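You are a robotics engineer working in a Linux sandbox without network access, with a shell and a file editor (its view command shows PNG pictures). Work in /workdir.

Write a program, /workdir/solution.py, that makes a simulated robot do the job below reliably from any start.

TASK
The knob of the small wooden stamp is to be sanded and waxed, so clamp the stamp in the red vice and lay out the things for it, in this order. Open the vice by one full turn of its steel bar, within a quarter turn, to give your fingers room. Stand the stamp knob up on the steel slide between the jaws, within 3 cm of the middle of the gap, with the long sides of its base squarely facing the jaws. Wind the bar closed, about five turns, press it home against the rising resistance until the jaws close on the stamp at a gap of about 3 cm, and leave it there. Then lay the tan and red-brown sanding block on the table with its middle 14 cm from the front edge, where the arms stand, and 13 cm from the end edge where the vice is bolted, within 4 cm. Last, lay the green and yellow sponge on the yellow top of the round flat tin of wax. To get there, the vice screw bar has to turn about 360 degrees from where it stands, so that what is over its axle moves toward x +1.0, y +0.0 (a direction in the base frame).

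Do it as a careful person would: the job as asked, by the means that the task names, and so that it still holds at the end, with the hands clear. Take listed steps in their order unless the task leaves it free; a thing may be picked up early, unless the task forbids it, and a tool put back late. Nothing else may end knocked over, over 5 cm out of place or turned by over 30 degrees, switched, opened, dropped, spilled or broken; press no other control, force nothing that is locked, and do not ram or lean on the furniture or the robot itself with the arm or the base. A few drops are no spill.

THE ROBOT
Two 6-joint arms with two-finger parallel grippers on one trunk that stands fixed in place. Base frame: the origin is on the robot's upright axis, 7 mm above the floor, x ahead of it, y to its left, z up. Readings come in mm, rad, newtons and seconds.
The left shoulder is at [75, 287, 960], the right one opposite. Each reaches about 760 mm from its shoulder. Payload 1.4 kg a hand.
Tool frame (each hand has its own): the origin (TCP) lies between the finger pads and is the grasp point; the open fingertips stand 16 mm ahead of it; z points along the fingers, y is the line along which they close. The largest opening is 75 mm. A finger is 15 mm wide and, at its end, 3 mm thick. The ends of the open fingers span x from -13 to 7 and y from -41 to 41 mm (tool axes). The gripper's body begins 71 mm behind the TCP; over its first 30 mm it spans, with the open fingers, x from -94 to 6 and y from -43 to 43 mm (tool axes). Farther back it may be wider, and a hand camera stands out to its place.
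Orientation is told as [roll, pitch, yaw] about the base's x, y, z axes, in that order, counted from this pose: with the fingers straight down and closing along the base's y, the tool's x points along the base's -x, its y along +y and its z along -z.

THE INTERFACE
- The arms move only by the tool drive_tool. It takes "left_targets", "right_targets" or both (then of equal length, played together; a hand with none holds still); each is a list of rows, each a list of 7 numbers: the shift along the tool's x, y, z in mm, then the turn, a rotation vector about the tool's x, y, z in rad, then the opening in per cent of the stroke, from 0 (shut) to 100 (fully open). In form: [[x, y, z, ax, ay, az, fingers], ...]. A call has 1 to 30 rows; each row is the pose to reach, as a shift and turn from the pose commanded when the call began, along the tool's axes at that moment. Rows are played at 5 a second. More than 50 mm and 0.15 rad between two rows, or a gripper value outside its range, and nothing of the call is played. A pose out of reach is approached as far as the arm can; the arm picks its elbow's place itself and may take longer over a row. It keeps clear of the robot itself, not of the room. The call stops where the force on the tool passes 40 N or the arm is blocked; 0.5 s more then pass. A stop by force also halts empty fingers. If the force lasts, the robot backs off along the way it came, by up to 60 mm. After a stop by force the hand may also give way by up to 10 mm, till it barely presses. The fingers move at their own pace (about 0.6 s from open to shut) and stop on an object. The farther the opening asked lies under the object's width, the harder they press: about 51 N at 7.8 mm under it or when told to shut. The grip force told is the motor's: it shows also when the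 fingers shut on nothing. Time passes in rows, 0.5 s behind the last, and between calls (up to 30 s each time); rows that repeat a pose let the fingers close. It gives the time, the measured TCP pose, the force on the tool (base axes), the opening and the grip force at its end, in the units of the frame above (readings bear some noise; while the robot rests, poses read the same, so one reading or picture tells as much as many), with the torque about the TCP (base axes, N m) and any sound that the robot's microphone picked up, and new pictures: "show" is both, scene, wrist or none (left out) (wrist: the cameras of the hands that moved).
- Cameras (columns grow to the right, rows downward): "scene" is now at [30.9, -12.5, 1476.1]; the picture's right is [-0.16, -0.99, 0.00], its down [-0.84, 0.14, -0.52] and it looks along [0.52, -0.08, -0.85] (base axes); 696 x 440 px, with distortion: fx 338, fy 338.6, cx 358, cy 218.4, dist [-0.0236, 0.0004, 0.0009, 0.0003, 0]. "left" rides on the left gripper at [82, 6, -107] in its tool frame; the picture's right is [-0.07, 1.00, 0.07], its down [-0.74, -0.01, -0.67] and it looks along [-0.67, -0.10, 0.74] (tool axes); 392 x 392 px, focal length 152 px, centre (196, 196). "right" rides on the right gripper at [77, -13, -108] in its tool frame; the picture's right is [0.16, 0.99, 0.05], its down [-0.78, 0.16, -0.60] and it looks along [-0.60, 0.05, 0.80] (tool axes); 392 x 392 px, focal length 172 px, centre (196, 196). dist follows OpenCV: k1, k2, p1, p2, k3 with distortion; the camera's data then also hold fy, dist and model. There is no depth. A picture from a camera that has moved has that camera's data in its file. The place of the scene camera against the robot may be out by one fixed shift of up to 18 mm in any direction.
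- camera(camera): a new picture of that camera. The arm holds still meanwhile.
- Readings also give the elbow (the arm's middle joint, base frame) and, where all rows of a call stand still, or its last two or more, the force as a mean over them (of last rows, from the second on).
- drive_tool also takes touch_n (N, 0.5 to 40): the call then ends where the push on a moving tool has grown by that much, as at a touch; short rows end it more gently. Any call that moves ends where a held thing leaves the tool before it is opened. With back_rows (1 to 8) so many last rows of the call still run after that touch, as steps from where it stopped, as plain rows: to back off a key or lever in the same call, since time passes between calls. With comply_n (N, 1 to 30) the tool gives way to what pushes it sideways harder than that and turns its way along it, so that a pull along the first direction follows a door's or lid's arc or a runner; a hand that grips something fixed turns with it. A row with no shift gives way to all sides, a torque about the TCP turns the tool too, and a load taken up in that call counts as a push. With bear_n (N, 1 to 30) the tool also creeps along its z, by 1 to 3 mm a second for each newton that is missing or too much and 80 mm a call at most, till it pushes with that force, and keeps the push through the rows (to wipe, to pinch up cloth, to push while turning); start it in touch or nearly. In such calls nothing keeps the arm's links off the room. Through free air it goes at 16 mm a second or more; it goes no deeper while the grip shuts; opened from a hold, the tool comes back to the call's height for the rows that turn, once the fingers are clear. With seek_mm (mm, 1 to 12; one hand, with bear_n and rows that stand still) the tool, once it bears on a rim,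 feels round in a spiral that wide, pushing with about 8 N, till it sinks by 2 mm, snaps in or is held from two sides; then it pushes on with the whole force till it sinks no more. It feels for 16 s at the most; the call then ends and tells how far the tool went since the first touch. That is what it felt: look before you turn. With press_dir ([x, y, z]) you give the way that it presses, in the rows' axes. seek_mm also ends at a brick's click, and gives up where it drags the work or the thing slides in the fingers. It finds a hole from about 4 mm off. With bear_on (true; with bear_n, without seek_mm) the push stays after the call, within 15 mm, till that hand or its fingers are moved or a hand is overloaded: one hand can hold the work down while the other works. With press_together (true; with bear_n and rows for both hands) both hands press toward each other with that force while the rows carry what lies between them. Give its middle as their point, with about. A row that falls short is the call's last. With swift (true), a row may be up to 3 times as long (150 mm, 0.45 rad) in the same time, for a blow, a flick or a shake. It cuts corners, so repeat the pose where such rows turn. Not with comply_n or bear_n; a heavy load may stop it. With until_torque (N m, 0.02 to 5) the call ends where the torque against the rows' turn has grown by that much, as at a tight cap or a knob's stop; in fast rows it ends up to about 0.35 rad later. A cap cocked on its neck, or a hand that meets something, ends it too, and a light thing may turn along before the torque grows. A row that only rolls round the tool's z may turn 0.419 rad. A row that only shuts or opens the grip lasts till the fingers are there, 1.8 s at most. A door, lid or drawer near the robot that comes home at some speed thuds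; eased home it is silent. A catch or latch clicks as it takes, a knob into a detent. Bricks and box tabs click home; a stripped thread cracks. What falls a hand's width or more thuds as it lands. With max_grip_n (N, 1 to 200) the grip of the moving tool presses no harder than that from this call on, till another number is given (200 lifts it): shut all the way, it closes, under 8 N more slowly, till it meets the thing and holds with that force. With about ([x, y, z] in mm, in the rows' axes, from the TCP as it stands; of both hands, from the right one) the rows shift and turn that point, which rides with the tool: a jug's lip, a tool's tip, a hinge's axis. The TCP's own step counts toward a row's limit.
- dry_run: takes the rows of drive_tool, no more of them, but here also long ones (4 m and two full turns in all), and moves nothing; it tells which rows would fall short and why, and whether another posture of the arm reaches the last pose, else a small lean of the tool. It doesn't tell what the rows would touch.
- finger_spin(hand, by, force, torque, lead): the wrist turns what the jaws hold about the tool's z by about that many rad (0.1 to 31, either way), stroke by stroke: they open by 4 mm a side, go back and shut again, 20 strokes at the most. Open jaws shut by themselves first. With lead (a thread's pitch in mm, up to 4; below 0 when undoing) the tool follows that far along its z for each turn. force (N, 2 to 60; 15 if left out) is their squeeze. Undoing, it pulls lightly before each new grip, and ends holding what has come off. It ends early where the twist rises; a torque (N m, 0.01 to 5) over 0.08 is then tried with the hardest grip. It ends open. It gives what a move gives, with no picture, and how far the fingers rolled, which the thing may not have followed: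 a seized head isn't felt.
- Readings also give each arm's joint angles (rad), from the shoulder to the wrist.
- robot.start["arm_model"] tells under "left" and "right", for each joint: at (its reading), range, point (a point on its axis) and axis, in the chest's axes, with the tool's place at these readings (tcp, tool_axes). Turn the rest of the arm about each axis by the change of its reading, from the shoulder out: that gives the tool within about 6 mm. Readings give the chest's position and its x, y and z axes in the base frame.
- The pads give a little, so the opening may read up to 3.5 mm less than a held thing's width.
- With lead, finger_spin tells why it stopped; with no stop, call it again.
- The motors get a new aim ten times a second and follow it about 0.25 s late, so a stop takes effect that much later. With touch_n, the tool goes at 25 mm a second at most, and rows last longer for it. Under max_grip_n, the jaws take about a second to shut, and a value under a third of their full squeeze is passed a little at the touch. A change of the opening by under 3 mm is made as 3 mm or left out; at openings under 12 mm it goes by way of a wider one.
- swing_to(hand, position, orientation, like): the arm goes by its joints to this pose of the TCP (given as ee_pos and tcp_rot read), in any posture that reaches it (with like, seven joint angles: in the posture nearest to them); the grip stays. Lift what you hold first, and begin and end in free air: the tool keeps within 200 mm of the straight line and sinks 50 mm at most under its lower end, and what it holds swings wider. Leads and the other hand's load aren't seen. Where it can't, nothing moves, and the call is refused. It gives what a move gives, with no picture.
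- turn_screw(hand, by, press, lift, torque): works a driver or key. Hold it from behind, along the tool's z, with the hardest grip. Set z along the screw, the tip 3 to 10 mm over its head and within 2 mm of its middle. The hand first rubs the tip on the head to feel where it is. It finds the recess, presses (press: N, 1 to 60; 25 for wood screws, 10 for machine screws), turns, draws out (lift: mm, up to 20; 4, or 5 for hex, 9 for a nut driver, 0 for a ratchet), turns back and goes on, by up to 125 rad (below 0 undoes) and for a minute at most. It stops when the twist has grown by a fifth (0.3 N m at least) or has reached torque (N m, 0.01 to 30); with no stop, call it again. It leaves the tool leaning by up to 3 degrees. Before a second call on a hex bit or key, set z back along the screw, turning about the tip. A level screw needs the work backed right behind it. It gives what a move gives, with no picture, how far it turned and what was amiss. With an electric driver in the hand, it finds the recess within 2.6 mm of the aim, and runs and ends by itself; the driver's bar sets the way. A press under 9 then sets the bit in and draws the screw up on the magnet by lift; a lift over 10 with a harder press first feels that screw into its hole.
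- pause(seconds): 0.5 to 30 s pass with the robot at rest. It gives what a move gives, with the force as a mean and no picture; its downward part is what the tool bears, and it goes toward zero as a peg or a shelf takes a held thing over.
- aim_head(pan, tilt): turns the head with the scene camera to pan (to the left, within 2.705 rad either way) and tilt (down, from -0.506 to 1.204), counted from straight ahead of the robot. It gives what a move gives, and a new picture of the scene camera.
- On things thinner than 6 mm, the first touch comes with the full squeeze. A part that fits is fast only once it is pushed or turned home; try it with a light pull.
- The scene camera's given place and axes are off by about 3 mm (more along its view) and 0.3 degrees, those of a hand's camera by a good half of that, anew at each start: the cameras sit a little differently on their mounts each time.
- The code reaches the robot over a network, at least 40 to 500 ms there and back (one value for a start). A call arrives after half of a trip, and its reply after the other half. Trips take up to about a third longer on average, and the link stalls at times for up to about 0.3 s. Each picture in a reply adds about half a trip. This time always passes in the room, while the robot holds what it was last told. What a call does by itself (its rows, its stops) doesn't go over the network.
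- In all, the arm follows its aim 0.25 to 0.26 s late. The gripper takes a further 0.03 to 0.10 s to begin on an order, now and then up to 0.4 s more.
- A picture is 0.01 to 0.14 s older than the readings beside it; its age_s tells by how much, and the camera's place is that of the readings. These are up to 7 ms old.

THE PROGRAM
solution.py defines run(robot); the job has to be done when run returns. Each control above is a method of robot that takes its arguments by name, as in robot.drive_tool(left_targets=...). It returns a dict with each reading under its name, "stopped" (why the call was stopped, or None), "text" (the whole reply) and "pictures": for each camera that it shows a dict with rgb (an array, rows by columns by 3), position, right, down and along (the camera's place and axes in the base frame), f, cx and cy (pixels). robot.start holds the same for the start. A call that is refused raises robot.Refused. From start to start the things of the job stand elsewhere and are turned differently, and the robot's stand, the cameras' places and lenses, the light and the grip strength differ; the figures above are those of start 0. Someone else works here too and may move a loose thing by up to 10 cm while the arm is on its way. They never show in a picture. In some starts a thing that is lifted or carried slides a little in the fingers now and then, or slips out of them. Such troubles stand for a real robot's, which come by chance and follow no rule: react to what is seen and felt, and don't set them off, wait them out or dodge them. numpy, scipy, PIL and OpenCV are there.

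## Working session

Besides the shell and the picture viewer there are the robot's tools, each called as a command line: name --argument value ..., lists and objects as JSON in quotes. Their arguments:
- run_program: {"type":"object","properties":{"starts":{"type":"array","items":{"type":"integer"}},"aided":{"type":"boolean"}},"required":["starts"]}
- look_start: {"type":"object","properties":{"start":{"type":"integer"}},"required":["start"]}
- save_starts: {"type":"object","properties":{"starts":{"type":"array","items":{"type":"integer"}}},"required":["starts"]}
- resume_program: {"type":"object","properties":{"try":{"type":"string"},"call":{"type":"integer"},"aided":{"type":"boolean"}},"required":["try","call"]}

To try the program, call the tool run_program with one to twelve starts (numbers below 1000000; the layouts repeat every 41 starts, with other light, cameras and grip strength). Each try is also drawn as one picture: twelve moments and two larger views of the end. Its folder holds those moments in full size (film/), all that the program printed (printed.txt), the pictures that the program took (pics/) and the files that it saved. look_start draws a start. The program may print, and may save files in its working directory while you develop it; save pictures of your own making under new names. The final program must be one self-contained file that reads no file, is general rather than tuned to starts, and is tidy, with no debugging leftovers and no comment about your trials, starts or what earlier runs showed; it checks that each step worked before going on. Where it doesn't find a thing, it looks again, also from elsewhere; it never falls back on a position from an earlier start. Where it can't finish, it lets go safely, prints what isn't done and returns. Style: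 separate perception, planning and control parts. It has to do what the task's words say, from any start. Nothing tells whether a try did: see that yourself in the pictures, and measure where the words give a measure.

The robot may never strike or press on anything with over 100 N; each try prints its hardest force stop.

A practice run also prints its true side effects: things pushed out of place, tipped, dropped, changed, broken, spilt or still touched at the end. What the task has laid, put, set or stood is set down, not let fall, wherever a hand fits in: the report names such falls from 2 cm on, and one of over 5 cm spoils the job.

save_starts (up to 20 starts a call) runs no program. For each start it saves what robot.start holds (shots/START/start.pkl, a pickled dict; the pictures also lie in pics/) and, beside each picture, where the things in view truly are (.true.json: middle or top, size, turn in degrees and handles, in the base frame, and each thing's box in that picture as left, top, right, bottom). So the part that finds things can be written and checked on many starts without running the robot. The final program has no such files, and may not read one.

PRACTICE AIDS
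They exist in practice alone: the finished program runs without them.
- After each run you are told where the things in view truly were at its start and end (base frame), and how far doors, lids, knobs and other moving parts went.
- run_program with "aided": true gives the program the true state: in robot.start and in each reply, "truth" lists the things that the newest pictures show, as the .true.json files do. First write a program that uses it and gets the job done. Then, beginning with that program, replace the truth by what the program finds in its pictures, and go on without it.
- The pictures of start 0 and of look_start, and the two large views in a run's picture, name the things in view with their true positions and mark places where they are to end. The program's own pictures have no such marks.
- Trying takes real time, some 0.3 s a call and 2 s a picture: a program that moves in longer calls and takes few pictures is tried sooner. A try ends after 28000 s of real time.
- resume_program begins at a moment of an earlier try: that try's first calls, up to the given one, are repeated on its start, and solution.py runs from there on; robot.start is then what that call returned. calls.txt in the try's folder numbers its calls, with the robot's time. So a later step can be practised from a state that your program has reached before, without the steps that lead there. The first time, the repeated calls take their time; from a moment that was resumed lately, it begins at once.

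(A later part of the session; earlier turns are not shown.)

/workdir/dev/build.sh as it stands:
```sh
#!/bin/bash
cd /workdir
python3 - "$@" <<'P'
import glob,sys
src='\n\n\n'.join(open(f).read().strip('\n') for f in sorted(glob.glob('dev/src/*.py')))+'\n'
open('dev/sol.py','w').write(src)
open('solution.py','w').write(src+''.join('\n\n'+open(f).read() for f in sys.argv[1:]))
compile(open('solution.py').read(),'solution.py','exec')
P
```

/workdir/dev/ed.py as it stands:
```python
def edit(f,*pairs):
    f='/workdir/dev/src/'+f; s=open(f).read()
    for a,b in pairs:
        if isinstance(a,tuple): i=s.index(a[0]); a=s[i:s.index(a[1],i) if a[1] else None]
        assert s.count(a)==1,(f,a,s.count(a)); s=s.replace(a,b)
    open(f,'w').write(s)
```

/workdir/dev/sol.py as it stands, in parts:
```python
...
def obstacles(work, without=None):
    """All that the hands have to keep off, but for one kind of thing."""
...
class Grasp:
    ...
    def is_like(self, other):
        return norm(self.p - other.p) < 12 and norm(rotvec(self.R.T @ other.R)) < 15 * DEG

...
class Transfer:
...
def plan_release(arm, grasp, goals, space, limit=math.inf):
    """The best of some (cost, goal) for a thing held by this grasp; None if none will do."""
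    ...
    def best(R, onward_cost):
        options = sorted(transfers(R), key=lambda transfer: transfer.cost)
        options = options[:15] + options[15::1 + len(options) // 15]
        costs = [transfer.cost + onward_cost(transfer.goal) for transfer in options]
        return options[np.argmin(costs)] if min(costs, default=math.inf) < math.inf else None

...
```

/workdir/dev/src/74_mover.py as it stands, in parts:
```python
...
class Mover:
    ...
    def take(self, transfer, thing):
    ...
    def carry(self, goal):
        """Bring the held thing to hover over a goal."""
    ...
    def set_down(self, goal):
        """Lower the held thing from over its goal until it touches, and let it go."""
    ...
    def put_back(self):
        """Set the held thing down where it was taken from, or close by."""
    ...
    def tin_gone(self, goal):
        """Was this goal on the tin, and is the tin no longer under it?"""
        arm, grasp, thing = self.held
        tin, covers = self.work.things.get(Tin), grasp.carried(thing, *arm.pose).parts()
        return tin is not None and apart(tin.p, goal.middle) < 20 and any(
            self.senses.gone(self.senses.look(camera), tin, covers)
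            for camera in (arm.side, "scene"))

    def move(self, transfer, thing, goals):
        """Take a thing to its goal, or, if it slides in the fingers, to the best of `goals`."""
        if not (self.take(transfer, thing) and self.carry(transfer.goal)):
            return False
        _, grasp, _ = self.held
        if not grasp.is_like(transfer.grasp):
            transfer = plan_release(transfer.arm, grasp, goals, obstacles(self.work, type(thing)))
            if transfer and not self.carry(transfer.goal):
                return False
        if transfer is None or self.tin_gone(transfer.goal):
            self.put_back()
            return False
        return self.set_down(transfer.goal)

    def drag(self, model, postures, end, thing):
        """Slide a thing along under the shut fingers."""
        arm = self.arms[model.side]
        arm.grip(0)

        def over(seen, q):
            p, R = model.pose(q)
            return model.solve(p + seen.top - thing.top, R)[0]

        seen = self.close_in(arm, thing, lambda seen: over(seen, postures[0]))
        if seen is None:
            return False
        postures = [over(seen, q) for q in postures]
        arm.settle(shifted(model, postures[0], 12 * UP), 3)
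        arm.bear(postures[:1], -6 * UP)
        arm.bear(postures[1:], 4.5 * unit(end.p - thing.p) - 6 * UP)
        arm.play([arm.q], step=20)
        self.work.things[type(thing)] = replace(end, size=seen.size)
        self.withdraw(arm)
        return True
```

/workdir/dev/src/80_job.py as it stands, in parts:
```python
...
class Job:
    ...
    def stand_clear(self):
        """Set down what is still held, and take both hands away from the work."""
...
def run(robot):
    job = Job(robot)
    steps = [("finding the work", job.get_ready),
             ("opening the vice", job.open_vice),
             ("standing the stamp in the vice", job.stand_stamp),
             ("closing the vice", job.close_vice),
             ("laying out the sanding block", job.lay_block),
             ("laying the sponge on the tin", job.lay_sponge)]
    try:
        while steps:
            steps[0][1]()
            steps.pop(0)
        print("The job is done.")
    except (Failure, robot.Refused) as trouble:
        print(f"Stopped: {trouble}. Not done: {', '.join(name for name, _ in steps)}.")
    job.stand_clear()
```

run_program --starts '[219,217,206]' --aided true

```text
start 219: the program ran to its end; ended at 828 s after 570 calls; force stops 0; side effects: none; picture: runs/030_start219/film.png
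truly, at the start (base frame, mm): vice screw bar middle [575.0, -282.0, 837.0], turned to 3400.0 degrees (shut 0.0, open 200.0); grade stamp middle [469.0, 49.0, 829.0], turned 49.0 degrees; vice jaw middle [581.0, -205.0, 861.0], slid to 58.0 (shut 0.0, open 82.0); sanding block middle [619.0, 135.0, 804.0], turned 96.0 degrees; right front corner of the table top [365.0, 97.0, 790.0], turned -95.0 degrees; scouring sponge middle [433.0, 155.0, 806.0]; tin of table wax middle [298.0, 156.0, 800.0], turned 90.0 degrees; moisture meter power key middle [632.0, 354.0, 815.0], slid to -0.0 (shut 0.0, open 2.0); moisture meter middle [661.0, 338.0, 803.0], turned -29.0 degrees; blue-stained slat middle [812.0, 472.0, 841.0], turned -2.0 degrees
truly, at the end (base frame, mm): vice screw bar middle [578.0, -252.0, 837.0], turned to 1636.1 degrees (shut 0.0, open 200.0); grade stamp middle [581.0, -162.0, 893.0], turned -1.0 degrees; vice jaw middle [584.0, -175.0, 861.0], slid to 27.9 (shut 0.0, open 82.0); sanding block middle [364.0, -8.0, 804.0], turned 97.0 degrees; right front corner of the table top [365.0, 97.0, 790.0], turned -95.0 degrees; scouring sponge middle [305.0, 154.0, 828.0]; tin of table wax middle [298.0, 156.0, 800.0], turned 90.0 degrees
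truly, parts that move: vice screw bar turns from 0 (shut) to 200 (open) degrees: 3400 at the start, 1636.1 to 3756.2 on the way, 1636.1 at the end; vice jaw slides from 0 (shut) to 82 (open) mm: 58 at the start, 27.9 to 64.1 on the way, 27.9 at the end; moisture meter power key slides from 0 (shut) to 2 (open) mm: -0 at the start, -0 to -0 on the way, -0 at the end; sander switch turns from -22 (shut) to 22 (open) degrees: -22 at the start, -22 to -22 on the way, -22 at the end; sanding disc turns from 0 (shut) to 360 (open) degrees: 0 at the start, 0 to 0 on the way, 0 at the end
The job is done.

start 217: the program ran to its end; ended at 958 s after 609 calls; force stops 0; side effects: none; picture: runs/030_start217/film.png
truly, at the start (base frame, mm): vice screw bar middle [696.0, -176.0, 852.0], turned to 3400.0 degrees (shut 0.0, open 200.0); grade stamp middle [511.0, 131.0, 844.0], turned 170.0 degrees; vice jaw middle [696.0, -99.0, 877.0], slid to 58.9 (shut 0.0, open 83.0); sanding block middle [683.0, 154.0, 819.0], turned 91.0 degrees; right front corner of the table top [456.0, 193.0, 805.0], turned -91.0 degrees; scouring sponge middle [536.0, 228.0, 821.0]; tin of table wax middle [399.0, 336.0, 815.0], turned -126.0 degrees; moisture meter middle [703.0, 417.0, 818.0], turned -91.0 degrees
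truly, at the end (base frame, mm): vice screw bar middle [696.0, -145.0, 852.0], turned to 1619.3 degrees (shut 0.0, open 200.0); grade stamp middle [682.0, -55.0, 909.0], turned -172.0 degrees; vice jaw middle [697.0, -68.0, 877.0], slid to 28.1 (shut 0.0, open 83.0); sanding block middle [453.0, 84.0, 819.0], turned 112.0 degrees; right front corner of the table top [456.0, 193.0, 805.0], turned -91.0 degrees; scouring sponge middle [405.0, 331.0, 843.0]; tin of table wax middle [399.0, 336.0, 816.0], turned -126.0 degrees
truly, parts that move: vice screw bar turns from 0 (shut) to 200 (open) degrees: 3400 at the start, 1619.3 to 3758.7 on the way, 1619.3 at the end; vice jaw slides from 0 (shut) to 83 (open) mm: 58.9 at the start, 28.1 to 65.1 on the way, 28.1 at the end; sander switch turns from -22 (shut) to 22 (open) degrees: -22 at the start, -22 to -22 on the way, -22 at the end; moisture meter power key slides from 0 (shut) to 2 (open) mm: -0 at the start, -0 to -0 on the way, -0 at the end; sanding disc turns from 0 (shut) to 360 (open) degrees: 0 at the start, 0 to 0 on the way, 0 at the end
The job is done.

start 206: the program ran to its end; ended at 979 s after 664 calls; force stops 0; side effects: none; picture: runs/030_start206/film.png
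truly, at the start (base frame, mm): vice screw bar middle [705.0, -201.0, 873.0], turned to 3400.0 degrees (shut 0.0, open 200.0); grade stamp middle [576.0, 89.0, 865.0], turned 49.0 degrees; vice jaw middle [707.0, -122.0, 898.0], slid to 59.5 (shut 0.0, open 84.0); sanding block middle [752.0, 256.0, 840.0], turned 129.0 degrees; right front corner of the table top [467.0, 174.0, 825.0], turned -91.0 degrees; scouring sponge middle [553.0, 232.0, 842.0]; tin of table wax middle [408.0, 323.0, 836.0], turned -5.0 degrees; moisture meter middle [700.0, 388.0, 838.0], turned -16.0 degrees
truly, at the end (base frame, mm): vice screw bar middle [706.0, -169.0, 873.0], turned to 1619.1 degrees (shut 0.0, open 200.0); grade stamp middle [696.0, -78.0, 930.0], turned -10.0 degrees; vice jaw middle [708.0, -91.0, 898.0], slid to 28.3 (shut 0.0, open 84.0); sanding block middle [466.0, 67.0, 840.0], turned 133.0 degrees; right front corner of the table top [467.0, 174.0, 825.0], turned -91.0 degrees; scouring sponge middle [415.0, 317.0, 864.0]; tin of table wax middle [408.0, 323.0, 836.0], turned -5.0 degrees
truly, parts that move: vice screw bar turns from 0 (shut) to 200 (open) degrees: 3400 at the start, 1619.1 to 3760.6 on the way, 1619.1 at the end; vice jaw slides from 0 (shut) to 84 (open) mm: 59.5 at the start, 28.3 to 65.8 on the way, 28.3 at the end; moisture meter power key slides from 0 (shut) to 2 (open) mm: -0 at the start, -0 to -0 on the way, -0 at the end; sander switch turns from -22 (shut) to 22 (open) degrees: -22 at the start, -22 to -22 on the way, -22 at the end; sanding disc turns from 0 (shut) to 360 (open) degrees: 0 at the start, 0 to 0 on the way, 0 at the end
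#519  conf sanding block q0.00 m0 w-0.00 None
#519 DRAG left False 160 mm 0 [-109  352    0] y-50 t0 err[-145  141    0] 3 t0
#565 STOP stopped in row 5 (left hand): the held thing left the tool; the commanded pose is now the measured one []
The job is done.
```

```bash
cd /workdir && for s in 219 217 206; do awk '/loc stamp/{p=1} p{print} /conf stamp.*-[345][0-9]  6/{exit}' runs/030_start$s/dbg.txt | sed -E 's/ +/ /g' | cut -c1-120 | tail -n +2; done; grep -E "set_down|carry" runs/030_start217/trace.txt | head -20 | sed -E 's/ +/ /g; s/<.*e \[/ [/' | cut -c1-130
```

```text
#103 drift r [ 13. -12. -3.]
#103 conf stamp q0.71 m61 w0.68 [-130 182 1] y57 t0 err[-6 -5 0] 4 t0
#109 conf stamp q0.71 m85 w0.74 [-126 181 1] y56 t0 err[-2 -6 0] 3 t0
#119 TAKE stamp right cost 2.4 True width 29.6 of 31
#121 drift r [ 5. -5. -5.]
#121 past q0.71 m233 [-8. 7. -1.] q0.71 m233 [-8. 7. -1.]
#121 held q0.75 m82 [ -9 -33 147] y-3 t12 err[-1 -1 -3] -0 t11 (array([ 1.3, -2.8, -1.6]), array([ 5.2, 1.4, -0.3]))
#126 past q0.75 m241 [-3. 1. 1.] q0.75 m241 [-3. 1. 1.]
#138 SET stamp True [ 1 -47 61] y0 t8 err[ 4 5 -2] -1 t0 off [ 1.2 0.3 -2.9]
#141 drift r [ 0. -2. 1.]
#141 conf stamp q0.93 m114 w0.55 [ -3 -48 61] y1 t2 err[ 0 -1 -1] 1 t0
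#104 drift r [-1. 0. 1.]
#104 conf stamp q0.72 m73 w0.85 [-184 164 1] y-9 t0 err[-4 -3 0] 1 t0
#110 conf stamp q0.67 m87 w0.79 [-181 165 1] y-11 t0 err[-2 -2 0] -1 t0
#118 TAKE stamp right cost 5.3 True width 29.7 of 31
#121 drift r [ 16. -4. -10.]
#121 past q0.62 m211 [ 16. -4. -11.] q0.78 m259 [ 17. -4. -11.]
#121 held q0.64 m70 [ -7 -35 135] y-3 t9 err[ 4 3 -4] -1 t6 (array([-0.2, 1.2, 1.8]), array([ 0.6, -5.8, 6.9]))
#125 drift r [ 18. -8. -13.]
#125 past q0.73 m299 [ 2. -4. -3.] q0.73 m299 [ 2. -4. -3.]
#129 settle 3.0/1.5 [ 0.5 -0.3 3. ]
#138 SET stamp True [ -3 -47 58] y1 t11 err[ 6 5 -6] -4 t0 off [ 1.8 -0.9 -9.2]
#141 drift r [ 7. -5. -4.]
#141 conf stamp q0.91 m103 w0.52 [-14 -47 61] y5 t1 err[ 1 -1 -2] 1 t0
#106 drift r [ 3. -7. -5.]
#106 conf stamp q0.66 m79 w0.69 [-126 146 -3] y50 t0 err[-4 -1 -4] 1 t0
#111 drift r [ 13. -14. -13.]
#111 conf stamp q0.54 m82 w0.65 [-128 147 -4] y51 t0 err[-6 0 -5] 2 t0
#116 TAKE stamp right cost 6.0 True width 29.3 of 32
#118 drift r [ 12. -6. -11.]
#118 past q0.80 m199 [-0. 8. 2.] q0.80 m197 [-0. 8. 2.]
#118 held q0.29 m38 [ -9 -32 156] y-2 t16 err[ 3 0 -2] -2 t15 (array([-5. , -3.6, 1.5]), array([ 5.3, -1.5, -2.2]))
#123 drift r [ 6. -4. -7.]
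#123 past q0.51 m171 [-7. 2. 5.] q0.51 m170 [-7. 2. 4.]
#128 settle 3.3/1.5 [-0.1 -1.3 -3. ]
#137 SET stamp True [ -3 -42 69] y1 t11 err[ 0 12 6] 4 t2 off [2.6 5.2 1.9]
#140 conf stamp q0.86 m120 w0.63 [-11 -51 62] y-0 t2 err[-2 -2 -1] 3 t2
#119 r carry<move<bring [-38.9 -34.7 224.8] aim [ 2.9 -0. -6.8] dq [ -4 15 -1 -11 12 -5] w 29.7 F [ 1.9 1.4 -1.2] sp 14
#120 r nudge<settle<carry [-37.1 -33.7 215.7] aim [ 3.8 -1.2 -4.6] dq [ -4 18 -13 -4 5 -8] w 29.7 F [ 1.5 0.8 -1. ] sp 14
#122 r nudge<settle<set_down [-16.1 -37.4 185. ] aim [ 1.6 1.7 -1.3] dq [ 2 9 -9 -3 -1 -6] w 29.7 F [ 0.9 0.4 -0.5] sp 12
#123 r nudge<settle<set_down [-16.9 -31.4 172.9] aim [ 1.4 2.1 -5.1] dq [ 4 19 -19 6 -7 -4] w 29.7 F [ 1.1 0.2 -1.1] sp 12
#124 r nudge<settle<set_down [-17.6 -27.2 155.7] aim [ 2. 1.5 -4.9] dq [ 3 23 -26 8 -4 -8] w 29.7 F [ 1. 0.2 -1.1] sp 10
#126 r nudge<settle<set_down [-17.4 -37.8 148.7] aim [ 2.6 -1.2 14.3] dq [ -4 -15 -7 -7 4 -6] w 29.7 F [-1.5 -0.6 1.9] sp 17
#127 r trim<settle<set_down [-16.7 -39.4 146.4] aim [ 2.4 -2.3 12.1] dq [ -5 -14 -6 -4 2 -5] w 29.7 F [-1.4 -0.7 1.7] sp 17
#128 r trim<settle<set_down [-17.3 -41.5 140.9] aim [ 2.9 -1.2 15.3] dq [ -4 -13 -15 -1 3 -1] w 29.7 F [-1.9 -0.8 2.1] sp 18
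#129 r trim<settle<set_down [-16.2 -40.7 146.9] aim [ 2.4 -1. 12.2] dq [ -3 -14 -4 -10 3 1] w 29.7 F [-1.1 -0.4 1.6] sp 17
#130 r set_down<move<bring [-16.5 -40.8 135.8] aim [ 2.4 -0.6 14.3] dq [ -3 -17 -4 -9 3 3] w 29.7 F [-1.5 -0.6 2. ] sp 20
#131 r set_down<move<bring [-16. -42. 130.5] aim [ 1.9 0.7 15.7] dq [ -1 -19 -4 -9 3 3] w 29.7 F [-1.8 -0.6 2.2] sp 21
#132 r set_down<move<bring [-15.7 -42. 126.9] aim [ 1.7 0.7 15.3] dq [ -1 -20 -2 -9 3 5] w 29.7 F [-1.8 -0.6 2.2] sp 22
#133 r set_down<move<bring [-14.7 -41.3 125.1] aim [ 0.7 -0. 13.1] dq [ -1 -21 3 -7 1 5] w 29.7 F [-1.8 -0.7 2.1] sp 23
#134 r set_down<move<bring [-15. -41.4 124.7] aim [ 2.1 -0.3 13. ] dq [ -2 -17 0 -10 2 3] w 29.7 F [-1.4 -0.5 1.8] sp 23
#135 r grip [-15. -41.3 124.7] aim [ 2.1 -0.4 13. ] dq [ -2 -17 0 -10 2 1] w 40.6 F [-1.3 -0.5 1.8] sp 23
#554 l carry<move<bring [-248.1 127.9 52.4] aim [ 1.3 -0.2 7.1] dq [ -2 -20 6 -5 10 -5] w 64.8 F [0.1 0.6 2.3] sp 86
#555 l nudge<settle<carry [-248.2 129.7 58. ] aim [ 2.5 -2.3 8.7] dq [ -5 -20 0 -6 9 -4] w 64.8 F [0. 0.5 2.7] sp 88
#557 l nudge<settle<set_down [-249.3 128.7 41.4] aim [ 0.4 -0.3 -1.8] dq [-2 5 -2 -3 6 -2] w 64.8 F [ 0.3 0.1 -0.7] sp 91
#558 l nudge<settle<set_down [-247.3 127.7 32.8] aim [-0.5 1.1 -5.3] dq [ 1 10 4 -7 3 -2] w 64.8 F [ 0.4 -0.2 -1.9] sp 92
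#559 l set_down<move<bring [-246.4 128.7 25.9] aim [-1.4 1. -4.1] dq [ 1 5 8 -7 -1 -1] w 64.8 F [ 0.3 -0.3 -1.5] sp 94
```

```bash
cd /workdir && sed -n 40,109p dev/src/20_shapes.py; sed -n 1,131p dev/src/54_grasps.py
```

```text
    parts = finger, finger * [1, -1, 1], box((-94, 9), (-52, 52), (-190, -66))
    return [p + part @ R.T for part in parts]


@dataclass
class Vice:
    """The vice, whose frame also serves the table it is bolted to.

    Its axes: u along the jaws, away from the table's front edge; v along the screw,
    from the bar toward the table; w up. The origin lies at table height under the
    fixed jaw's face. Local lengths are nominal; `scale` makes them true.
    """

    origin: np.ndarray
    yaw: float
    scale: float
    gap: float = 57.0       # between the jaws, nominal
    bar: float = 0.0        # how far the bar's front end is raised; raising it opens

    PITCH, AXLE, BAR_OUT, BAR_HALF = 6.0, 46.5, 72.3, 85.0
    SLIDE_TOP, JAW_TOP = 62.0, 124.0
    RED_PARTS = 6

    @property
    def axes(self):
        return rot(UP * self.yaw)

    @property
    def table_z(self):
        return self.origin[2]

    @property
    def hub(self):
        return self.world([0, -self.gap - self.BAR_OUT, self.AXLE])

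    def world(self, local):
        return self.origin + self.scale * np.asarray(local, float) @ self.axes.T

    def local(self, points):
        return (points - self.origin) @ self.axes / self.scale

    def spoke(self, angle):
        """The direction from the hub to a point raised by this angle from the front."""
        return self.axes @ [-math.cos(angle), 0, math.sin(angle)]

    def turn_bar(self, angle):
        self.bar += angle
        self.gap += angle * self.PITCH / (2 * math.pi)

    def parts(self):
        """The red castings, then the steel: two jaw plates, slide, hub and bar."""
        g = -self.gap
        foot = [[su * (66 + x), middle + sv * y, w] for su in (-1, 1)
                for sv, middle in ((-1, 11.3), (1, 103.2))
                for x, y in ring(18.4, 12)[:4] for w in (0, 12.2)]
        local = [
            foot,
            prism(37.8, [(11, 12.2), (116.8, 12.2), (115.6, 66.4), (52.3, 76.4), (11, 76.4)]),
            prism(37.8, [(11, 76.4), (52.3, 76.4), (36.2, 124.6), (11, 124.6)]),
            box((-70.5, 70.5), (8.6, 25.6), (97.3, 123.6)),
            box((-70.5, 70.5), (g - 8.6, g - 25.6), (97.3, 123.6)),
            prism(35.4, [(g - 8.1, 29.8), (g - 55.5, 29.8), (g - 55.8, 65.4),
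                         (g - 32.8, 124.3), (g - 8.1, 124.3)]),
            box((-70.5, 70.5), (0, 8.6), (101.3, 123.3)),
            box((-70.5, 70.5), (g, g - 8.6), (101.3, 123.3)),
            box((-21.5, 21.5), (11, g - 8.1), (27.8, 59.2)),
            lathe([(14.2, g - 55.5), (14.2, g - 86)], 12)[:, [0, 2, 1]] + [0, 0, self.AXLE],
        ]
        arm = self.spoke(self.bar) * self.BAR_HALF * self.scale
        return [self.world(part) for part in local] + [rod(self.hub - arm, self.hub + arm, 4.5)]
# ======================================================================================
# Planning: grasping, moving and dragging things
# ======================================================================================

@dataclass
class Grasp:
    """A tool pose in a thing's own frame."""

    p: np.ndarray
    R: np.ndarray
    width: float = 0.0
    cost: float = 0.0

    @classmethod
    def between(cls, thing, p, R, width=0.0, cost=0.0):
        return cls((p - thing.p) @ thing.R, thing.R.T @ R, width, cost)

    def tool(self, thing):
        return thing.p + thing.R @ self.p, thing.R @ self.R

    def carried(self, thing, p, R):
        """The thing, where it is when the tool has this pose."""
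        axes = R @ self.R.T
        return replace(thing, p=p - axes @ self.p, R=axes)

    def is_like(self, other):
        return norm(self.p - other.p) < 12 and norm(rotvec(self.R.T @ other.R)) < 15 * DEG

    def balls(self, thing):
        """Cover the hand with the thing in it."""
        held = self.carried(thing, np.zeros(3), np.eye(3))
        corners = np.vstack([part[::1 + len(part) // 16] for part in held.parts()])
        return np.vstack([hand_balls(self.width), np.c_[corners, np.ones(len(corners))]])


def knob_grasps(stamp):
    """Pinches across the stamp's knob, with the fingers side by side at one height."""
    if stamp.lying:
        headings, leans = heading_of(stamp.R[:, 2]) + np.r_[0, math.pi], range(-49, 50, 7)
        on_pads = (-4, 0, 9)
    else:
        headings, leans = np.arange(0, 360, 6) * DEG, (0, 15, 30, 42, 52, 60, 66, 72)
        on_pads = (-2, 0, 3)
    for heading, lean in itertools.product(headings, np.array(leans) * DEG):
        R = tool_axes(heading, lean)
        p = stamp.world(Stamp.KNOB) - R @ on_pads
        if R[:, 2] @ stamp.R[:, 2] < 0.5:
            yield Grasp.between(stamp, p, R, stamp.size[1], (abs(lean) / (60 * DEG)) ** 3)


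def side_grasps(thing):
    """Pinches across the width of a box-like thing, reaching well down its sides."""
    *middle, half_length, half_width, half_height, yaw = thing.bounds()
    depth = min(2 * half_height - 6, 26)
    for heading, lean, nearer in itertools.product(
            (yaw, yaw + math.pi), np.arange(-20, 51, 10) * DEG, (0, 0.25, 0.5)):
        R = tool_axes(heading, lean)
        p = middle - level(heading) * nearer * half_length - R @ [-3, 0, 6]
        p[2] = middle[2] + half_height - depth - (box((-13, 7), (0,), (16,)) @ R[2]).min()
        cost = ((lean - 10 * DEG) / (40 * DEG)) ** 2 + 4 * nearer ** 2
        yield Grasp.between(thing, p, R, 2 * half_width, cost)


def approach_opening(grasp):
    return min(STROKE, grasp.width + 30)


def release_opening(grasp):
    return min(STROKE, grasp.width + 10)


def effort(arm, p, R, space, balls):
    """How awkward a tool pose is, for reach and for room; infinite if it won't do."""
    q, spare = arm.solve(p, R)
    margin = min((q - arm.LOW).min(), (arm.HIGH - q).min())
    if spare < 7 or margin < 0.06:
        return math.inf
    room = space.hand_room(p, R, balls)
    if room < 2:
        return math.inf
    return (12 / spare) ** 2 + (0.12 / margin) ** 2 + 4 / room + 0.2 * q[4] ** 2 + 0.1 * q[5] ** 2


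@dataclass
class Transfer:
    """A way to take a thing to a goal."""

    arm: Kinematics
    grasp: Grasp
    goal: Thing
    cost: float


def plan_release(arm, grasp, goals, space, limit=math.inf):
    """The best of some (cost, goal) for a thing held by this grasp; None if none will do."""
    best, balls = None, hand_balls(release_opening(grasp))
    for cost, goal in goals:
        if cost < limit:
            cost += effort(arm, *grasp.tool(goal), space, balls)
            if cost < limit:
                best, limit = Transfer(arm, grasp, goal, cost), cost
    return best


def plan_picks(arms, thing, space):
    """All ways to take hold of a thing, as (cost, arm, grasp), the best first."""
    grasps = list(knob_grasps(thing) if isinstance(thing, Stamp) else side_grasps(thing))
    balls = hand_balls(approach_opening(grasps[0]))
    picks = [(grasp.cost + effort(arm, *grasp.tool(thing), space, balls), arm, grasp)
             for arm in arms for grasp in grasps]
    return sorted((pick for pick in picks if pick[0] < math.inf), key=lambda pick: pick[0])


def plan_transfer(arms, thing, goals, space):
    """The best way to take a thing to one of the goals; None if there is none."""
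    best, limit = None, math.inf
    for cost, arm, grasp in plan_picks(arms, thing, space):
        found = plan_release(arm, grasp, goals, space, limit - cost)
        if found:
            limit = cost + found.cost
            best = replace(found, cost=limit)
    return best


def room_for(thing, space):
    """The clearance round a thing, at half its height."""
    *middle, half_length, half_width, _, yaw = thing.bounds()
    grid = box(np.linspace(-1, 1, 7) * half_length, np.linspace(-1, 1, 5) * half_width, (0,))
    return space.distances(middle + grid @ rot(UP * yaw).T).min()
```

```bash
cd /workdir && cat > /tmp/e.py <<'E'
import sys; sys.path.insert(0,'/workdir/dev')
from ed import edit
edit('74_mover.py',(("    def move(self","    def drag("),'''    def move(self, transfer, thing, goals):
        """Take a thing toward its goal, and there to the one of `goals` that then suits best."""
        if not (self.take(transfer, thing) and self.carry(transfer.goal)):
            return False
        _, grasp, _ = self.held
        release = plan_release(transfer.arm, grasp, goals, obstacles(self.work, type(thing)))
        if release is None and grasp.is_like(transfer.grasp):
            release = transfer
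        if release and release.goal is not transfer.goal and not self.carry(release.goal):
            return False
        if release is None or self.tin_gone(release.goal):
            self.put_back()
            return False
        return self.set_down(release.goal)

'''))
edit('80_job.py',(("    except (Failure, robot.Refused) as trouble:",None),'''    except (Failure, robot.Refused) as trouble:
        print(f"Stopped: {trouble}.")
    finally:
        if steps:
            print(f"Not done: {', '.join(name for name, _ in steps)}.")
        job.stand_clear()
'''))
E
python3 /tmp/e.py; dev/build.sh dev/dbg.py
```

```text
(no output)
```

run_program --starts '[232,233,234,235,236,237,238,239,240,242,243,244]'

```text
start 232: the program ran to its end; ended at 1058 s after 612 calls; force stops 0; side effects: none; picture: runs/031_start232/film.png
truly, at the start (base frame, mm): vice screw bar middle [726.0, -123.0, 868.0], turned to 3400.0 degrees (shut 0.0, open 200.0); grade stamp middle [511.0, 156.0, 860.0], turned -15.0 degrees; vice jaw middle [717.0, -46.0, 893.0], slid to 59.0 (shut 0.0, open 83.0); sanding block middle [737.0, 282.0, 835.0], turned 82.0 degrees; right front corner of the table top [444.0, 215.0, 820.0], turned -84.0 degrees; scouring sponge middle [535.0, 235.0, 837.0]; tin of table wax middle [399.0, 317.0, 831.0], turned 174.0 degrees; moisture meter middle [639.0, 453.0, 834.0], turned -109.0 degrees
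truly, at the end (base frame, mm): vice screw bar middle [722.0, -92.0, 868.0], turned to 1619.4 degrees (shut 0.0, open 200.0); grade stamp middle [710.0, -3.0, 924.0], turned -3.0 degrees; vice jaw middle [714.0, -15.0, 893.0], slid to 28.1 (shut 0.0, open 83.0); sanding block middle [457.0, 108.0, 835.0], turned 24.0 degrees; right front corner of the table top [444.0, 215.0, 820.0], turned -84.0 degrees; scouring sponge middle [407.0, 312.0, 859.0]; tin of table wax middle [399.0, 317.0, 831.0], turned 174.0 degrees
truly, parts that move: vice screw bar turns from 0 (shut) to 200 (open) degrees: 3400 at the start, 1619.4 to 3757.3 on the way, 1619.4 at the end; vice jaw slides from 0 (shut) to 83 (open) mm: 59 at the start, 28.1 to 65.2 on the way, 28.1 at the end; sander switch turns from -22 (shut) to 22 (open) degrees: -22 at the start, -22 to -22 on the way, -22 at the end; sanding disc turns from 0 (shut) to 360 (open) degrees: 0 at the start, 0 to 0 on the way, 0 at the end; moisture meter power key slides from 0 (shut) to 2 (open) mm: -0 at the start, -0 to -0 on the way, -0 at the end
The job is done.

start 233: the program ran to its end; ended at 892 s after 618 calls; force stops 0; side effects: none; picture: runs/031_start233/film.png
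truly, at the start (base frame, mm): vice screw bar middle [738.0, -164.0, 855.0], turned to 3400.0 degrees (shut 0.0, open 200.0); grade stamp middle [627.0, -4.0, 846.0], turned 116.0 degrees; vice jaw middle [740.0, -86.0, 880.0], slid to 58.9 (shut 0.0, open 83.0); sanding block middle [759.0, 170.0, 823.0], turned -24.0 degrees; right front corner of the table top [504.0, 209.0, 807.0], turned -92.0 degrees; scouring sponge middle [548.0, 284.0, 824.0]; tin of table wax middle [425.0, 319.0, 818.0], turned 12.0 degrees; moisture meter middle [734.0, 407.0, 820.0], turned -86.0 degrees
truly, at the end (base frame, mm): vice screw bar middle [738.0, -133.0, 855.0], turned to 1617.3 degrees (shut 0.0, open 200.0); grade stamp middle [737.0, -41.0, 912.0], turned 170.0 degrees; vice jaw middle [741.0, -56.0, 880.0], slid to 28.0 (shut 0.0, open 83.0); sanding block middle [512.0, 94.0, 823.0], turned -27.0 degrees; right front corner of the table top [504.0, 209.0, 807.0], turned -92.0 degrees; scouring sponge middle [426.0, 328.0, 863.0]; tin of table wax middle [425.0, 319.0, 818.0], turned 12.0 degrees
truly, parts that move: vice screw bar turns from 0 (shut) to 200 (open) degrees: 3400 at the start, 1617.3 to 3757.6 on the way, 1617.3 at the end; vice jaw slides from 0 (shut) to 83 (open) mm: 58.9 at the start, 28 to 65.1 on the way, 28 at the end; sander switch turns from -22 (shut) to 22 (open) degrees: -22 at the start, -22 to -22 on the way, -22 at the end; moisture meter power key slides from 0 (shut) to 2 (open) mm: -0 at the start, -0 to -0 on the way, -0 at the end; sanding disc turns from 0 (shut) to 360 (open) degrees: 0 at the start, 0 to 0 on the way, 0 at the end
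The job is done.

start 234: the program ran to its end; ended at 1028 s after 583 calls; force stops 0; side effects: none; picture: runs/031_start234/film.png
truly, at the start (base frame, mm): vice screw bar middle [623.0, -169.0, 792.0], turned to 3400.0 degrees (shut 0.0, open 200.0); grade stamp middle [480.0, 65.0, 784.0], turned -99.0 degrees; vice jaw middle [620.0, -97.0, 815.0], slid to 54.8 (shut 0.0, open 77.0); sanding block middle [672.0, 261.0, 761.0], turned -34.0 degrees; right front corner of the table top [379.0, 159.0, 747.0], turned -87.0 degrees; scouring sponge middle [450.0, 184.0, 763.0]; tin of table wax middle [287.0, 302.0, 757.0], turned -163.0 degrees
truly, at the end (base frame, mm): vice screw bar middle [622.0, -140.0, 792.0], turned to 1626.1 degrees (shut 0.0, open 200.0); grade stamp middle [619.0, -54.0, 845.0], turned -178.0 degrees; vice jaw middle [618.0, -68.0, 815.0], slid to 26.2 (shut 0.0, open 77.0); sanding block middle [391.0, 68.0, 761.0], turned -35.0 degrees; right front corner of the table top [379.0, 159.0, 747.0], turned -87.0 degrees; scouring sponge middle [285.0, 300.0, 783.0]; tin of table wax middle [287.0, 302.0, 757.0], turned -163.0 degrees
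truly, parts that move: vice screw bar turns from 0 (shut) to 200 (open) degrees: 3400 at the start, 1626.1 to 3754.3 on the way, 1626.1 at the end; vice jaw slides from 0 (shut) to 77 (open) mm: 54.8 at the start, 26.2 to 60.5 on the way, 26.2 at the end; sander switch turns from -22 (shut) to 22 (open) degrees: -22 at the start, -22 to -22 on the way, -22 at the end; moisture meter power key slides from 0 (shut) to 1 (open) mm: -0 at the start, -0 to -0 on the way, -0 at the end; sanding disc turns from 0 (shut) to 360 (open) degrees: 0 at the start, 0 to 0 on the way, 0 at the end
#487 TAKE sanding block left cost 3.0 False width 75.0 of 58
The job is done.

start 235: the program ran to its end; ended at 888 s after 551 calls; force stops 0; side effects: none; picture: runs/031_start235/film.png
truly, at the start (base frame, mm): vice screw bar middle [611.0, -235.0, 805.0], turned to 3400.0 degrees (shut 0.0, open 200.0); grade stamp middle [478.0, -50.0, 797.0], turned 37.0 degrees; vice jaw middle [612.0, -162.0, 829.0], slid to 55.5 (shut 0.0, open 78.0); sanding block middle [669.0, 147.0, 774.0], turned -125.0 degrees; right front corner of the table top [383.0, 111.0, 760.0], turned -90.0 degrees; scouring sponge middle [511.0, 168.0, 776.0]; tin of table wax middle [308.0, 184.0, 770.0], turned 99.0 degrees; moisture meter power key middle [557.0, 320.0, 785.0], slid to -0.0 (shut 0.0, open 1.0); moisture meter middle [581.0, 301.0, 773.0], turned -38.0 degrees; sound slat middle [733.0, 527.0, 770.0], turned -11.0 degrees; blue-stained slat middle [782.0, 500.0, 809.0], turned 3.0 degrees
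truly, at the end (base frame, mm): vice screw bar middle [611.0, -206.0, 805.0], turned to 1615.5 degrees (shut 0.0, open 200.0); grade stamp middle [603.0, -120.0, 858.0], turned -9.0 degrees; vice jaw middle [612.0, -133.0, 829.0], slid to 26.4 (shut 0.0, open 78.0); sanding block middle [394.0, 15.0, 774.0], turned -179.0 degrees; right front corner of the table top [383.0, 111.0, 760.0], turned -90.0 degrees; scouring sponge middle [311.0, 187.0, 796.0]; tin of table wax middle [308.0, 184.0, 770.0], turned 99.0 degrees
truly, parts that move: vice screw bar turns from 0 (shut) to 200 (open) degrees: 3400 at the start, 1615.5 to 3750.1 on the way, 1615.5 at the end; vice jaw slides from 0 (shut) to 78 (open) mm: 55.5 at the start, 26.4 to 61.2 on the way, 26.4 at the end; moisture meter power key slides from 0 (shut) to 1 (open) mm: -0 at the start, -0 to -0 on the way, -0 at the end; sander switch turns from -22 (shut) to 22 (open) degrees: -22 at the start, -22 to -22 on the way, -22 at the end; sanding disc turns from 0 (shut) to 360 (open) degrees: 0 at the start, 0 to 0 on the way, 0 at the end
The job is done.

start 236: the program ran to its end; ended at 894 s after 547 calls; force stops 0; side effects: none; picture: runs/031_start236/film.png
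truly, at the start (base frame, mm): vice screw bar middle [378.0, -599.0, 804.0], turned to 3400.0 degrees (shut 0.0, open 200.0); grade stamp middle [390.0, -289.0, 796.0], turned 6.0 degrees; vice jaw middle [423.0, -541.0, 827.0], slid to 55.5 (shut 0.0, open 78.0); sanding block middle [609.0, -299.0, 773.0], turned -99.0 degrees; right front corner of the table top [410.0, -185.0, 759.0], turned -128.0 degrees; scouring sponge middle [433.0, -185.0, 774.0]; tin of table wax middle [471.0, -48.0, 769.0], turned -167.0 degrees
truly, at the end (base frame, mm): vice screw bar middle [396.0, -576.0, 804.0], turned to 1632.1 degrees (shut 0.0, open 200.0); grade stamp middle [450.0, -508.0, 857.0], turned -36.0 degrees; vice jaw middle [441.0, -518.0, 827.0], slid to 26.7 (shut 0.0, open 78.0); sanding block middle [358.0, -263.0, 773.0], turned -108.0 degrees; right front corner of the table top [410.0, -185.0, 759.0], turned -128.0 degrees; scouring sponge middle [472.0, -46.0, 795.0]; tin of table wax middle [471.0, -48.0, 769.0], turned -167.0 degrees
truly, parts that move: vice screw bar turns from 0 (shut) to 200 (open) degrees: 3400 at the start, 1632.1 to 3749.7 on the way, 1632.1 at the end; vice jaw slides from 0 (shut) to 78 (open) mm: 55.5 at the start, 26.7 to 61.2 on the way, 26.7 at the end; sander switch turns from -22 (shut) to 22 (open) degrees: -22 at the start, -22 to -22 on the way, -22 at the end; moisture meter power key slides from 0 (shut) to 1 (open) mm: -0 at the start, -0 to -0 on the way, -0 at the end; sanding disc turns from 0 (shut) to 360 (open) degrees: 0 at the start, 0 to 0 on the way, 0 at the end
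#445  conf sanding block q0.00 m0 w-0.00 None
#445 DRAG right False 60 mm 0 [-52 218   0] y-61 t0
The job is done.

start 237: the program ran to its end; ended at 874 s after 565 calls; force stops 0; side effects: none; picture: runs/031_start237/film.png
truly, at the start (base frame, mm): vice screw bar middle [656.0, -185.0, 855.0], turned to 3400.0 degrees (shut 0.0, open 200.0); grade stamp middle [456.0, -6.0, 847.0], turned -85.0 degrees; vice jaw middle [650.0, -108.0, 880.0], slid to 58.3 (shut 0.0, open 82.0); sanding block middle [669.0, 142.0, 823.0], turned -61.0 degrees; right front corner of the table top [385.0, 156.0, 808.0], turned -85.0 degrees; scouring sponge middle [460.0, 303.0, 825.0]; tin of table wax middle [338.0, 223.0, 819.0], turned -100.0 degrees; moisture meter middle [676.0, 450.0, 821.0], turned -26.0 degrees
truly, at the end (base frame, mm): vice screw bar middle [654.0, -154.0, 855.0], turned to 1619.1 degrees (shut 0.0, open 200.0); grade stamp middle [646.0, -65.0, 911.0], turned -166.0 degrees; vice jaw middle [647.0, -77.0, 880.0], slid to 27.8 (shut 0.0, open 82.0); sanding block middle [395.0, 42.0, 823.0], turned -31.0 degrees; right front corner of the table top [385.0, 156.0, 808.0], turned -85.0 degrees; scouring sponge middle [340.0, 224.0, 846.0]; tin of table wax middle [338.0, 223.0, 819.0], turned -100.0 degrees
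truly, parts that move: vice screw bar turns from 0 (shut) to 200 (open) degrees: 3400 at the start, 1619.1 to 3750.4 on the way, 1619.1 at the end; vice jaw slides from 0 (shut) to 82 (open) mm: 58.3 at the start, 27.8 to 64.4 on the way, 27.8 at the end; sander switch turns from -22 (shut) to 22 (open) degrees: -22 at the start, -22 to -22 on the way, -22 at the end; sanding disc turns from 0 (shut) to 360 (open) degrees: 0 at the start, 0 to 0 on the way, 0 at the end
#121 STOP stopped in row 5 (left hand): the held thing left the tool; the commanded pose is now the measured one []
#123 TAKE stamp left cost 4.2 False width 0.0 of 31
The job is done.

start 238: the program ran to its end; ended at 801 s after 564 calls; force stops 0; side effects: none; picture: runs/031_start238/film.png
truly, at the start (base frame, mm): vice screw bar middle [576.0, -255.0, 773.0], turned to 3400.0 degrees (shut 0.0, open 200.0); grade stamp middle [436.0, -3.0, 765.0], turned -77.0 degrees; vice jaw middle [576.0, -184.0, 796.0], slid to 53.6 (shut 0.0, open 76.0); sanding block middle [541.0, 186.0, 743.0], turned 13.0 degrees; right front corner of the table top [355.0, 79.0, 729.0], turned -90.0 degrees; scouring sponge middle [397.0, 102.0, 745.0]; tin of table wax middle [284.0, 120.0, 739.0], turned 107.0 degrees
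truly, at the end (base frame, mm): vice screw bar middle [576.0, -227.0, 773.0], turned to 1633.4 degrees (shut 0.0, open 200.0); grade stamp middle [577.0, -144.0, 825.0], turned -1.0 degrees; vice jaw middle [576.0, -156.0, 796.0], slid to 25.8 (shut 0.0, open 76.0); sanding block middle [364.0, -8.0, 743.0], turned -5.0 degrees; right front corner of the table top [355.0, 79.0, 729.0], turned -90.0 degrees; scouring sponge middle [287.0, 123.0, 765.0]; tin of table wax middle [284.0, 120.0, 739.0], turned 107.0 degrees
truly, parts that move: vice screw bar turns from 0 (shut) to 200 (open) degrees: 3400 at the start, 1633.4 to 3752.8 on the way, 1633.4 at the end; vice jaw slides from 0 (shut) to 76 (open) mm: 53.6 at the start, 25.8 to 59.2 on the way, 25.8 at the end; sander switch turns from -22 (shut) to 22 (open) degrees: -22 at the start, -22 to -22 on the way, -22 at the end; sanding disc turns from 0 (shut) to 360 (open) degrees: 0 at the start, 0 to 0 on the way, 0 at the end; moisture meter power key slides from 0 (shut) to 1 (open) mm: -0 at the start, -0 to -0 on the way, -0 at the end
#490  conf sanding block q0.00 m0 w0.00 None
#490 TAKE sanding block left cost 2.2 False width 75.0 of 59
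The job is done.

start 239: the program ran to its end; ended at 742 s after 539 calls; force stops 0; side effects: none; picture: runs/031_start239/film.png
truly, at the start (base frame, mm): vice screw bar middle [635.0, -233.0, 793.0], turned to 3400.0 degrees (shut 0.0, open 200.0); grade stamp middle [466.0, -82.0, 786.0], turned 178.0 degrees; vice jaw middle [633.0, -161.0, 816.0], slid to 54.4 (shut 0.0, open 77.0); sanding block middle [713.0, 177.0, 764.0], turned 167.0 degrees; right front corner of the table top [400.0, 99.0, 749.0], turned -89.0 degrees; scouring sponge middle [485.0, 168.0, 765.0]; tin of table wax middle [328.0, 220.0, 759.0], turned 155.0 degrees
truly, at the end (base frame, mm): vice screw bar middle [634.0, -204.0, 793.0], turned to 1624.2 degrees (shut 0.0, open 200.0); grade stamp middle [627.0, -119.0, 846.0], turned -177.0 degrees; vice jaw middle [632.0, -133.0, 816.0], slid to 26.0 (shut 0.0, open 77.0); sanding block middle [416.0, 6.0, 764.0], turned 166.0 degrees; right front corner of the table top [400.0, 99.0, 749.0], turned -89.0 degrees; scouring sponge middle [330.0, 221.0, 785.0]; tin of table wax middle [328.0, 220.0, 759.0], turned 155.0 degrees
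truly, parts that move: vice screw bar turns from 0 (shut) to 200 (open) degrees: 3400 at the start, 1624.2 to 3756.5 on the way, 1624.2 at the end; vice jaw slides from 0 (shut) to 77 (open) mm: 54.4 at the start, 26 to 60.1 on the way, 26 at the end; sander switch turns from -22 (shut) to 22 (open) degrees: -22 at the start, -22 to -22 on the way, -22 at the end; moisture meter power key slides from 0 (shut) to 1 (open) mm: -0 at the start, -0 to -0 on the way, -0 at the end; sanding disc turns from 0 (shut) to 360 (open) degrees: 0 at the start, 0 to 0 on the way, 0 at the end
The job is done.

start 240: the program ran to its end; ended at 858 s after 541 calls; force stops 0; side effects: none; picture: runs/031_start240/film.png
truly, at the start (base frame, mm): vice screw bar middle [639.0, -216.0, 858.0], turned to 3400.0 degrees (shut 0.0, open 200.0); grade stamp middle [471.0, 50.0, 849.0], turned -127.0 degrees; vice jaw middle [635.0, -139.0, 883.0], slid to 58.8 (shut 0.0, open 83.0); sanding block middle [678.0, 143.0, 826.0], turned 108.0 degrees; right front corner of the table top [380.0, 138.0, 810.0], turned -88.0 degrees; scouring sponge middle [468.0, 238.0, 827.0]; tin of table wax middle [344.0, 189.0, 821.0], turned -95.0 degrees; moisture meter middle [647.0, 363.0, 823.0], turned -101.0 degrees; moisture meter power key middle [654.0, 396.0, 836.0], slid to -0.0 (shut 0.0, open 2.0)
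truly, at the end (base frame, mm): vice screw bar middle [637.0, -186.0, 858.0], turned to 1618.0 degrees (shut 0.0, open 200.0); grade stamp middle [630.0, -95.0, 914.0], turned 174.0 degrees; vice jaw middle [634.0, -108.0, 883.0], slid to 28.0 (shut 0.0, open 83.0); sanding block middle [387.0, 26.0, 826.0], turned 110.0 degrees; right front corner of the table top [380.0, 138.0, 810.0], turned -88.0 degrees; scouring sponge middle [343.0, 189.0, 849.0]; tin of table wax middle [344.0, 189.0, 821.0], turned -95.0 degrees
truly, parts that move: vice screw bar turns from 0 (shut) to 200 (open) degrees: 3400 at the start, 1618 to 3756 on the way, 1618 at the end; vice jaw slides from 0 (shut) to 83 (open) mm: 58.8 at the start, 28 to 65 on the way, 28 at the end; moisture meter power key slides from 0 (shut) to 2 (open) mm: -0 at the start, -0 to -0 on the way, -0 at the end; sander switch turns from -22 (shut) to 22 (open) degrees: -22 at the start, -22 to -22 on the way, -22 at the end; sanding disc turns from 0 (shut) to 360 (open) degrees: 0 at the start, 0 to 0 on the way, 0 at the end
The job is done.

start 242: the program ran to its end; ended at 806 s after 519 calls; force stops 0; side effects: none; picture: runs/031_start242/film.png
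truly, at the start (base frame, mm): vice screw bar middle [228.0, -605.0, 781.0], turned to 3400.0 degrees (shut 0.0, open 200.0); grade stamp middle [366.0, -359.0, 774.0], turned -159.0 degrees; vice jaw middle [282.0, -561.0, 804.0], slid to 53.6 (shut 0.0, open 76.0); sanding block middle [453.0, -415.0, 752.0], turned 175.0 degrees; right front corner of the table top [343.0, -222.0, 738.0], turned -141.0 degrees; scouring sponge middle [475.0, -197.0, 753.0]; tin of table wax middle [421.0, -96.0, 748.0], turned -140.0 degrees
truly, at the end (base frame, mm): vice screw bar middle [249.0, -588.0, 781.0], turned to 1632.9 degrees (shut 0.0, open 200.0); grade stamp middle [314.0, -535.0, 833.0], turned -50.0 degrees; vice jaw middle [304.0, -543.0, 804.0], slid to 25.7 (shut 0.0, open 76.0); sanding block middle [279.0, -284.0, 752.0], turned 175.0 degrees; right front corner of the table top [343.0, -222.0, 738.0], turned -141.0 degrees; scouring sponge middle [420.0, -97.0, 773.0]; tin of table wax middle [421.0, -96.0, 748.0], turned -140.0 degrees
truly, parts that move: vice screw bar turns from 0 (shut) to 200 (open) degrees: 3400 at the start, 1632.9 to 3756.6 on the way, 1632.9 at the end; vice jaw slides from 0 (shut) to 76 (open) mm: 53.6 at the start, 25.7 to 59.2 on the way, 25.7 at the end; sander switch turns from -22 (shut) to 22 (open) degrees: -22 at the start, -22 to -22 on the way, -22 at the end; moisture meter power key slides from 0 (shut) to 1 (open) mm: -0 at the start, -0 to -0 on the way, -0 at the end; sanding disc turns from 0 (shut) to 360 (open) degrees: 0 at the start, 0 to 0 on the way, 0 at the end
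The job is done.

start 243: the program ran to its end; ended at 758 s after 557 calls; force stops 0; side effects: none; picture: runs/031_start243/film.png
truly, at the start (base frame, mm): vice screw bar middle [686.0, -223.0, 864.0], turned to 3400.0 degrees (shut 0.0, open 200.0); grade stamp middle [535.0, -3.0, 855.0], turned -36.0 degrees; vice jaw middle [677.0, -146.0, 889.0], slid to 58.6 (shut 0.0, open 83.0); sanding block middle [622.0, 237.0, 832.0], turned 14.0 degrees; right front corner of the table top [401.0, 109.0, 816.0], turned -83.0 degrees; scouring sponge middle [470.0, 216.0, 833.0]; tin of table wax middle [342.0, 200.0, 827.0], turned -175.0 degrees; moisture meter middle [597.0, 351.0, 830.0], turned -13.0 degrees
truly, at the end (base frame, mm): vice screw bar middle [682.0, -193.0, 864.0], turned to 1637.5 degrees (shut 0.0, open 200.0); grade stamp middle [668.0, -103.0, 920.0], turned 6.0 degrees; vice jaw middle [673.0, -116.0, 889.0], slid to 28.2 (shut 0.0, open 83.0); sanding block middle [414.0, 0.0, 832.0], turned -1.0 degrees; right front corner of the table top [401.0, 109.0, 816.0], turned -83.0 degrees; scouring sponge middle [348.0, 200.0, 855.0]; tin of table wax middle [342.0, 200.0, 827.0], turned -175.0 degrees
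truly, parts that move: vice screw bar turns from 0 (shut) to 200 (open) degrees: 3400 at the start, 1637.5 to 3751.2 on the way, 1637.5 at the end; vice jaw slides from 0 (shut) to 83 (open) mm: 58.6 at the start, 28.2 to 64.7 on the way, 28.2 at the end; sander switch turns from -22 (shut) to 22 (open) degrees: -22 at the start, -22 to -22 on the way, -22 at the end; moisture meter power key slides from 0 (shut) to 2 (open) mm: -0 at the start, -0 to -0 on the way, -0 at the end; sanding disc turns from 0 (shut) to 360 (open) degrees: 0 at the start, 0 to 0 on the way, 0 at the end
The job is done.

start 244: the program ran to its end; ended at 927 s after 555 calls; force stops 0; side effects: none; picture: runs/031_start244/film.png
truly, at the start (base frame, mm): vice screw bar middle [443.0, -374.0, 848.0], turned to 3400.0 degrees (shut 0.0, open 200.0); grade stamp middle [446.0, -187.0, 840.0], turned -114.0 degrees; vice jaw middle [491.0, -314.0, 873.0], slid to 57.9 (shut 0.0, open 82.0); sanding block middle [689.0, -19.0, 816.0], turned -81.0 degrees; right front corner of the table top [481.0, 57.0, 801.0], turned -129.0 degrees; scouring sponge middle [581.0, 175.0, 818.0]; tin of table wax middle [546.0, 69.0, 812.0], turned 143.0 degrees
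truly, at the end (base frame, mm): vice screw bar middle [462.0, -350.0, 848.0], turned to 1629.6 degrees (shut 0.0, open 200.0); grade stamp middle [520.0, -281.0, 904.0], turned -36.0 degrees; vice jaw middle [510.0, -291.0, 873.0], slid to 27.8 (shut 0.0, open 82.0); sanding block middle [415.0, -21.0, 816.0], turned -91.0 degrees; right front corner of the table top [481.0, 57.0, 801.0], turned -129.0 degrees; scouring sponge middle [544.0, 71.0, 839.0]; tin of table wax middle [546.0, 69.0, 812.0], turned 143.0 degrees
truly, parts that move: vice screw bar turns from 0 (shut) to 200 (open) degrees: 3400 at the start, 1629.6 to 3758.2 on the way, 1629.6 at the end; vice jaw slides from 0 (shut) to 82 (open) mm: 57.9 at the start, 27.8 to 64.1 on the way, 27.8 at the end; sander switch turns from -22 (shut) to 22 (open) degrees: -22 at the start, -22 to -22 on the way, -22 at the end; sanding disc turns from 0 (shut) to 360 (open) degrees: 0 at the start, 0 to 0 on the way, 0 at the end; moisture meter power key slides from 0 (shut) to 2 (open) mm: -0 at the start, -0 to -0 on the way, -0 at the end
#466 STOP stopped in row 6 (right hand): the held thing left the tool; the commanded pose is now the measured one []
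#468 TAKE sanding block right cost 2.6 False width 0.0 of 65
The job is done.
```

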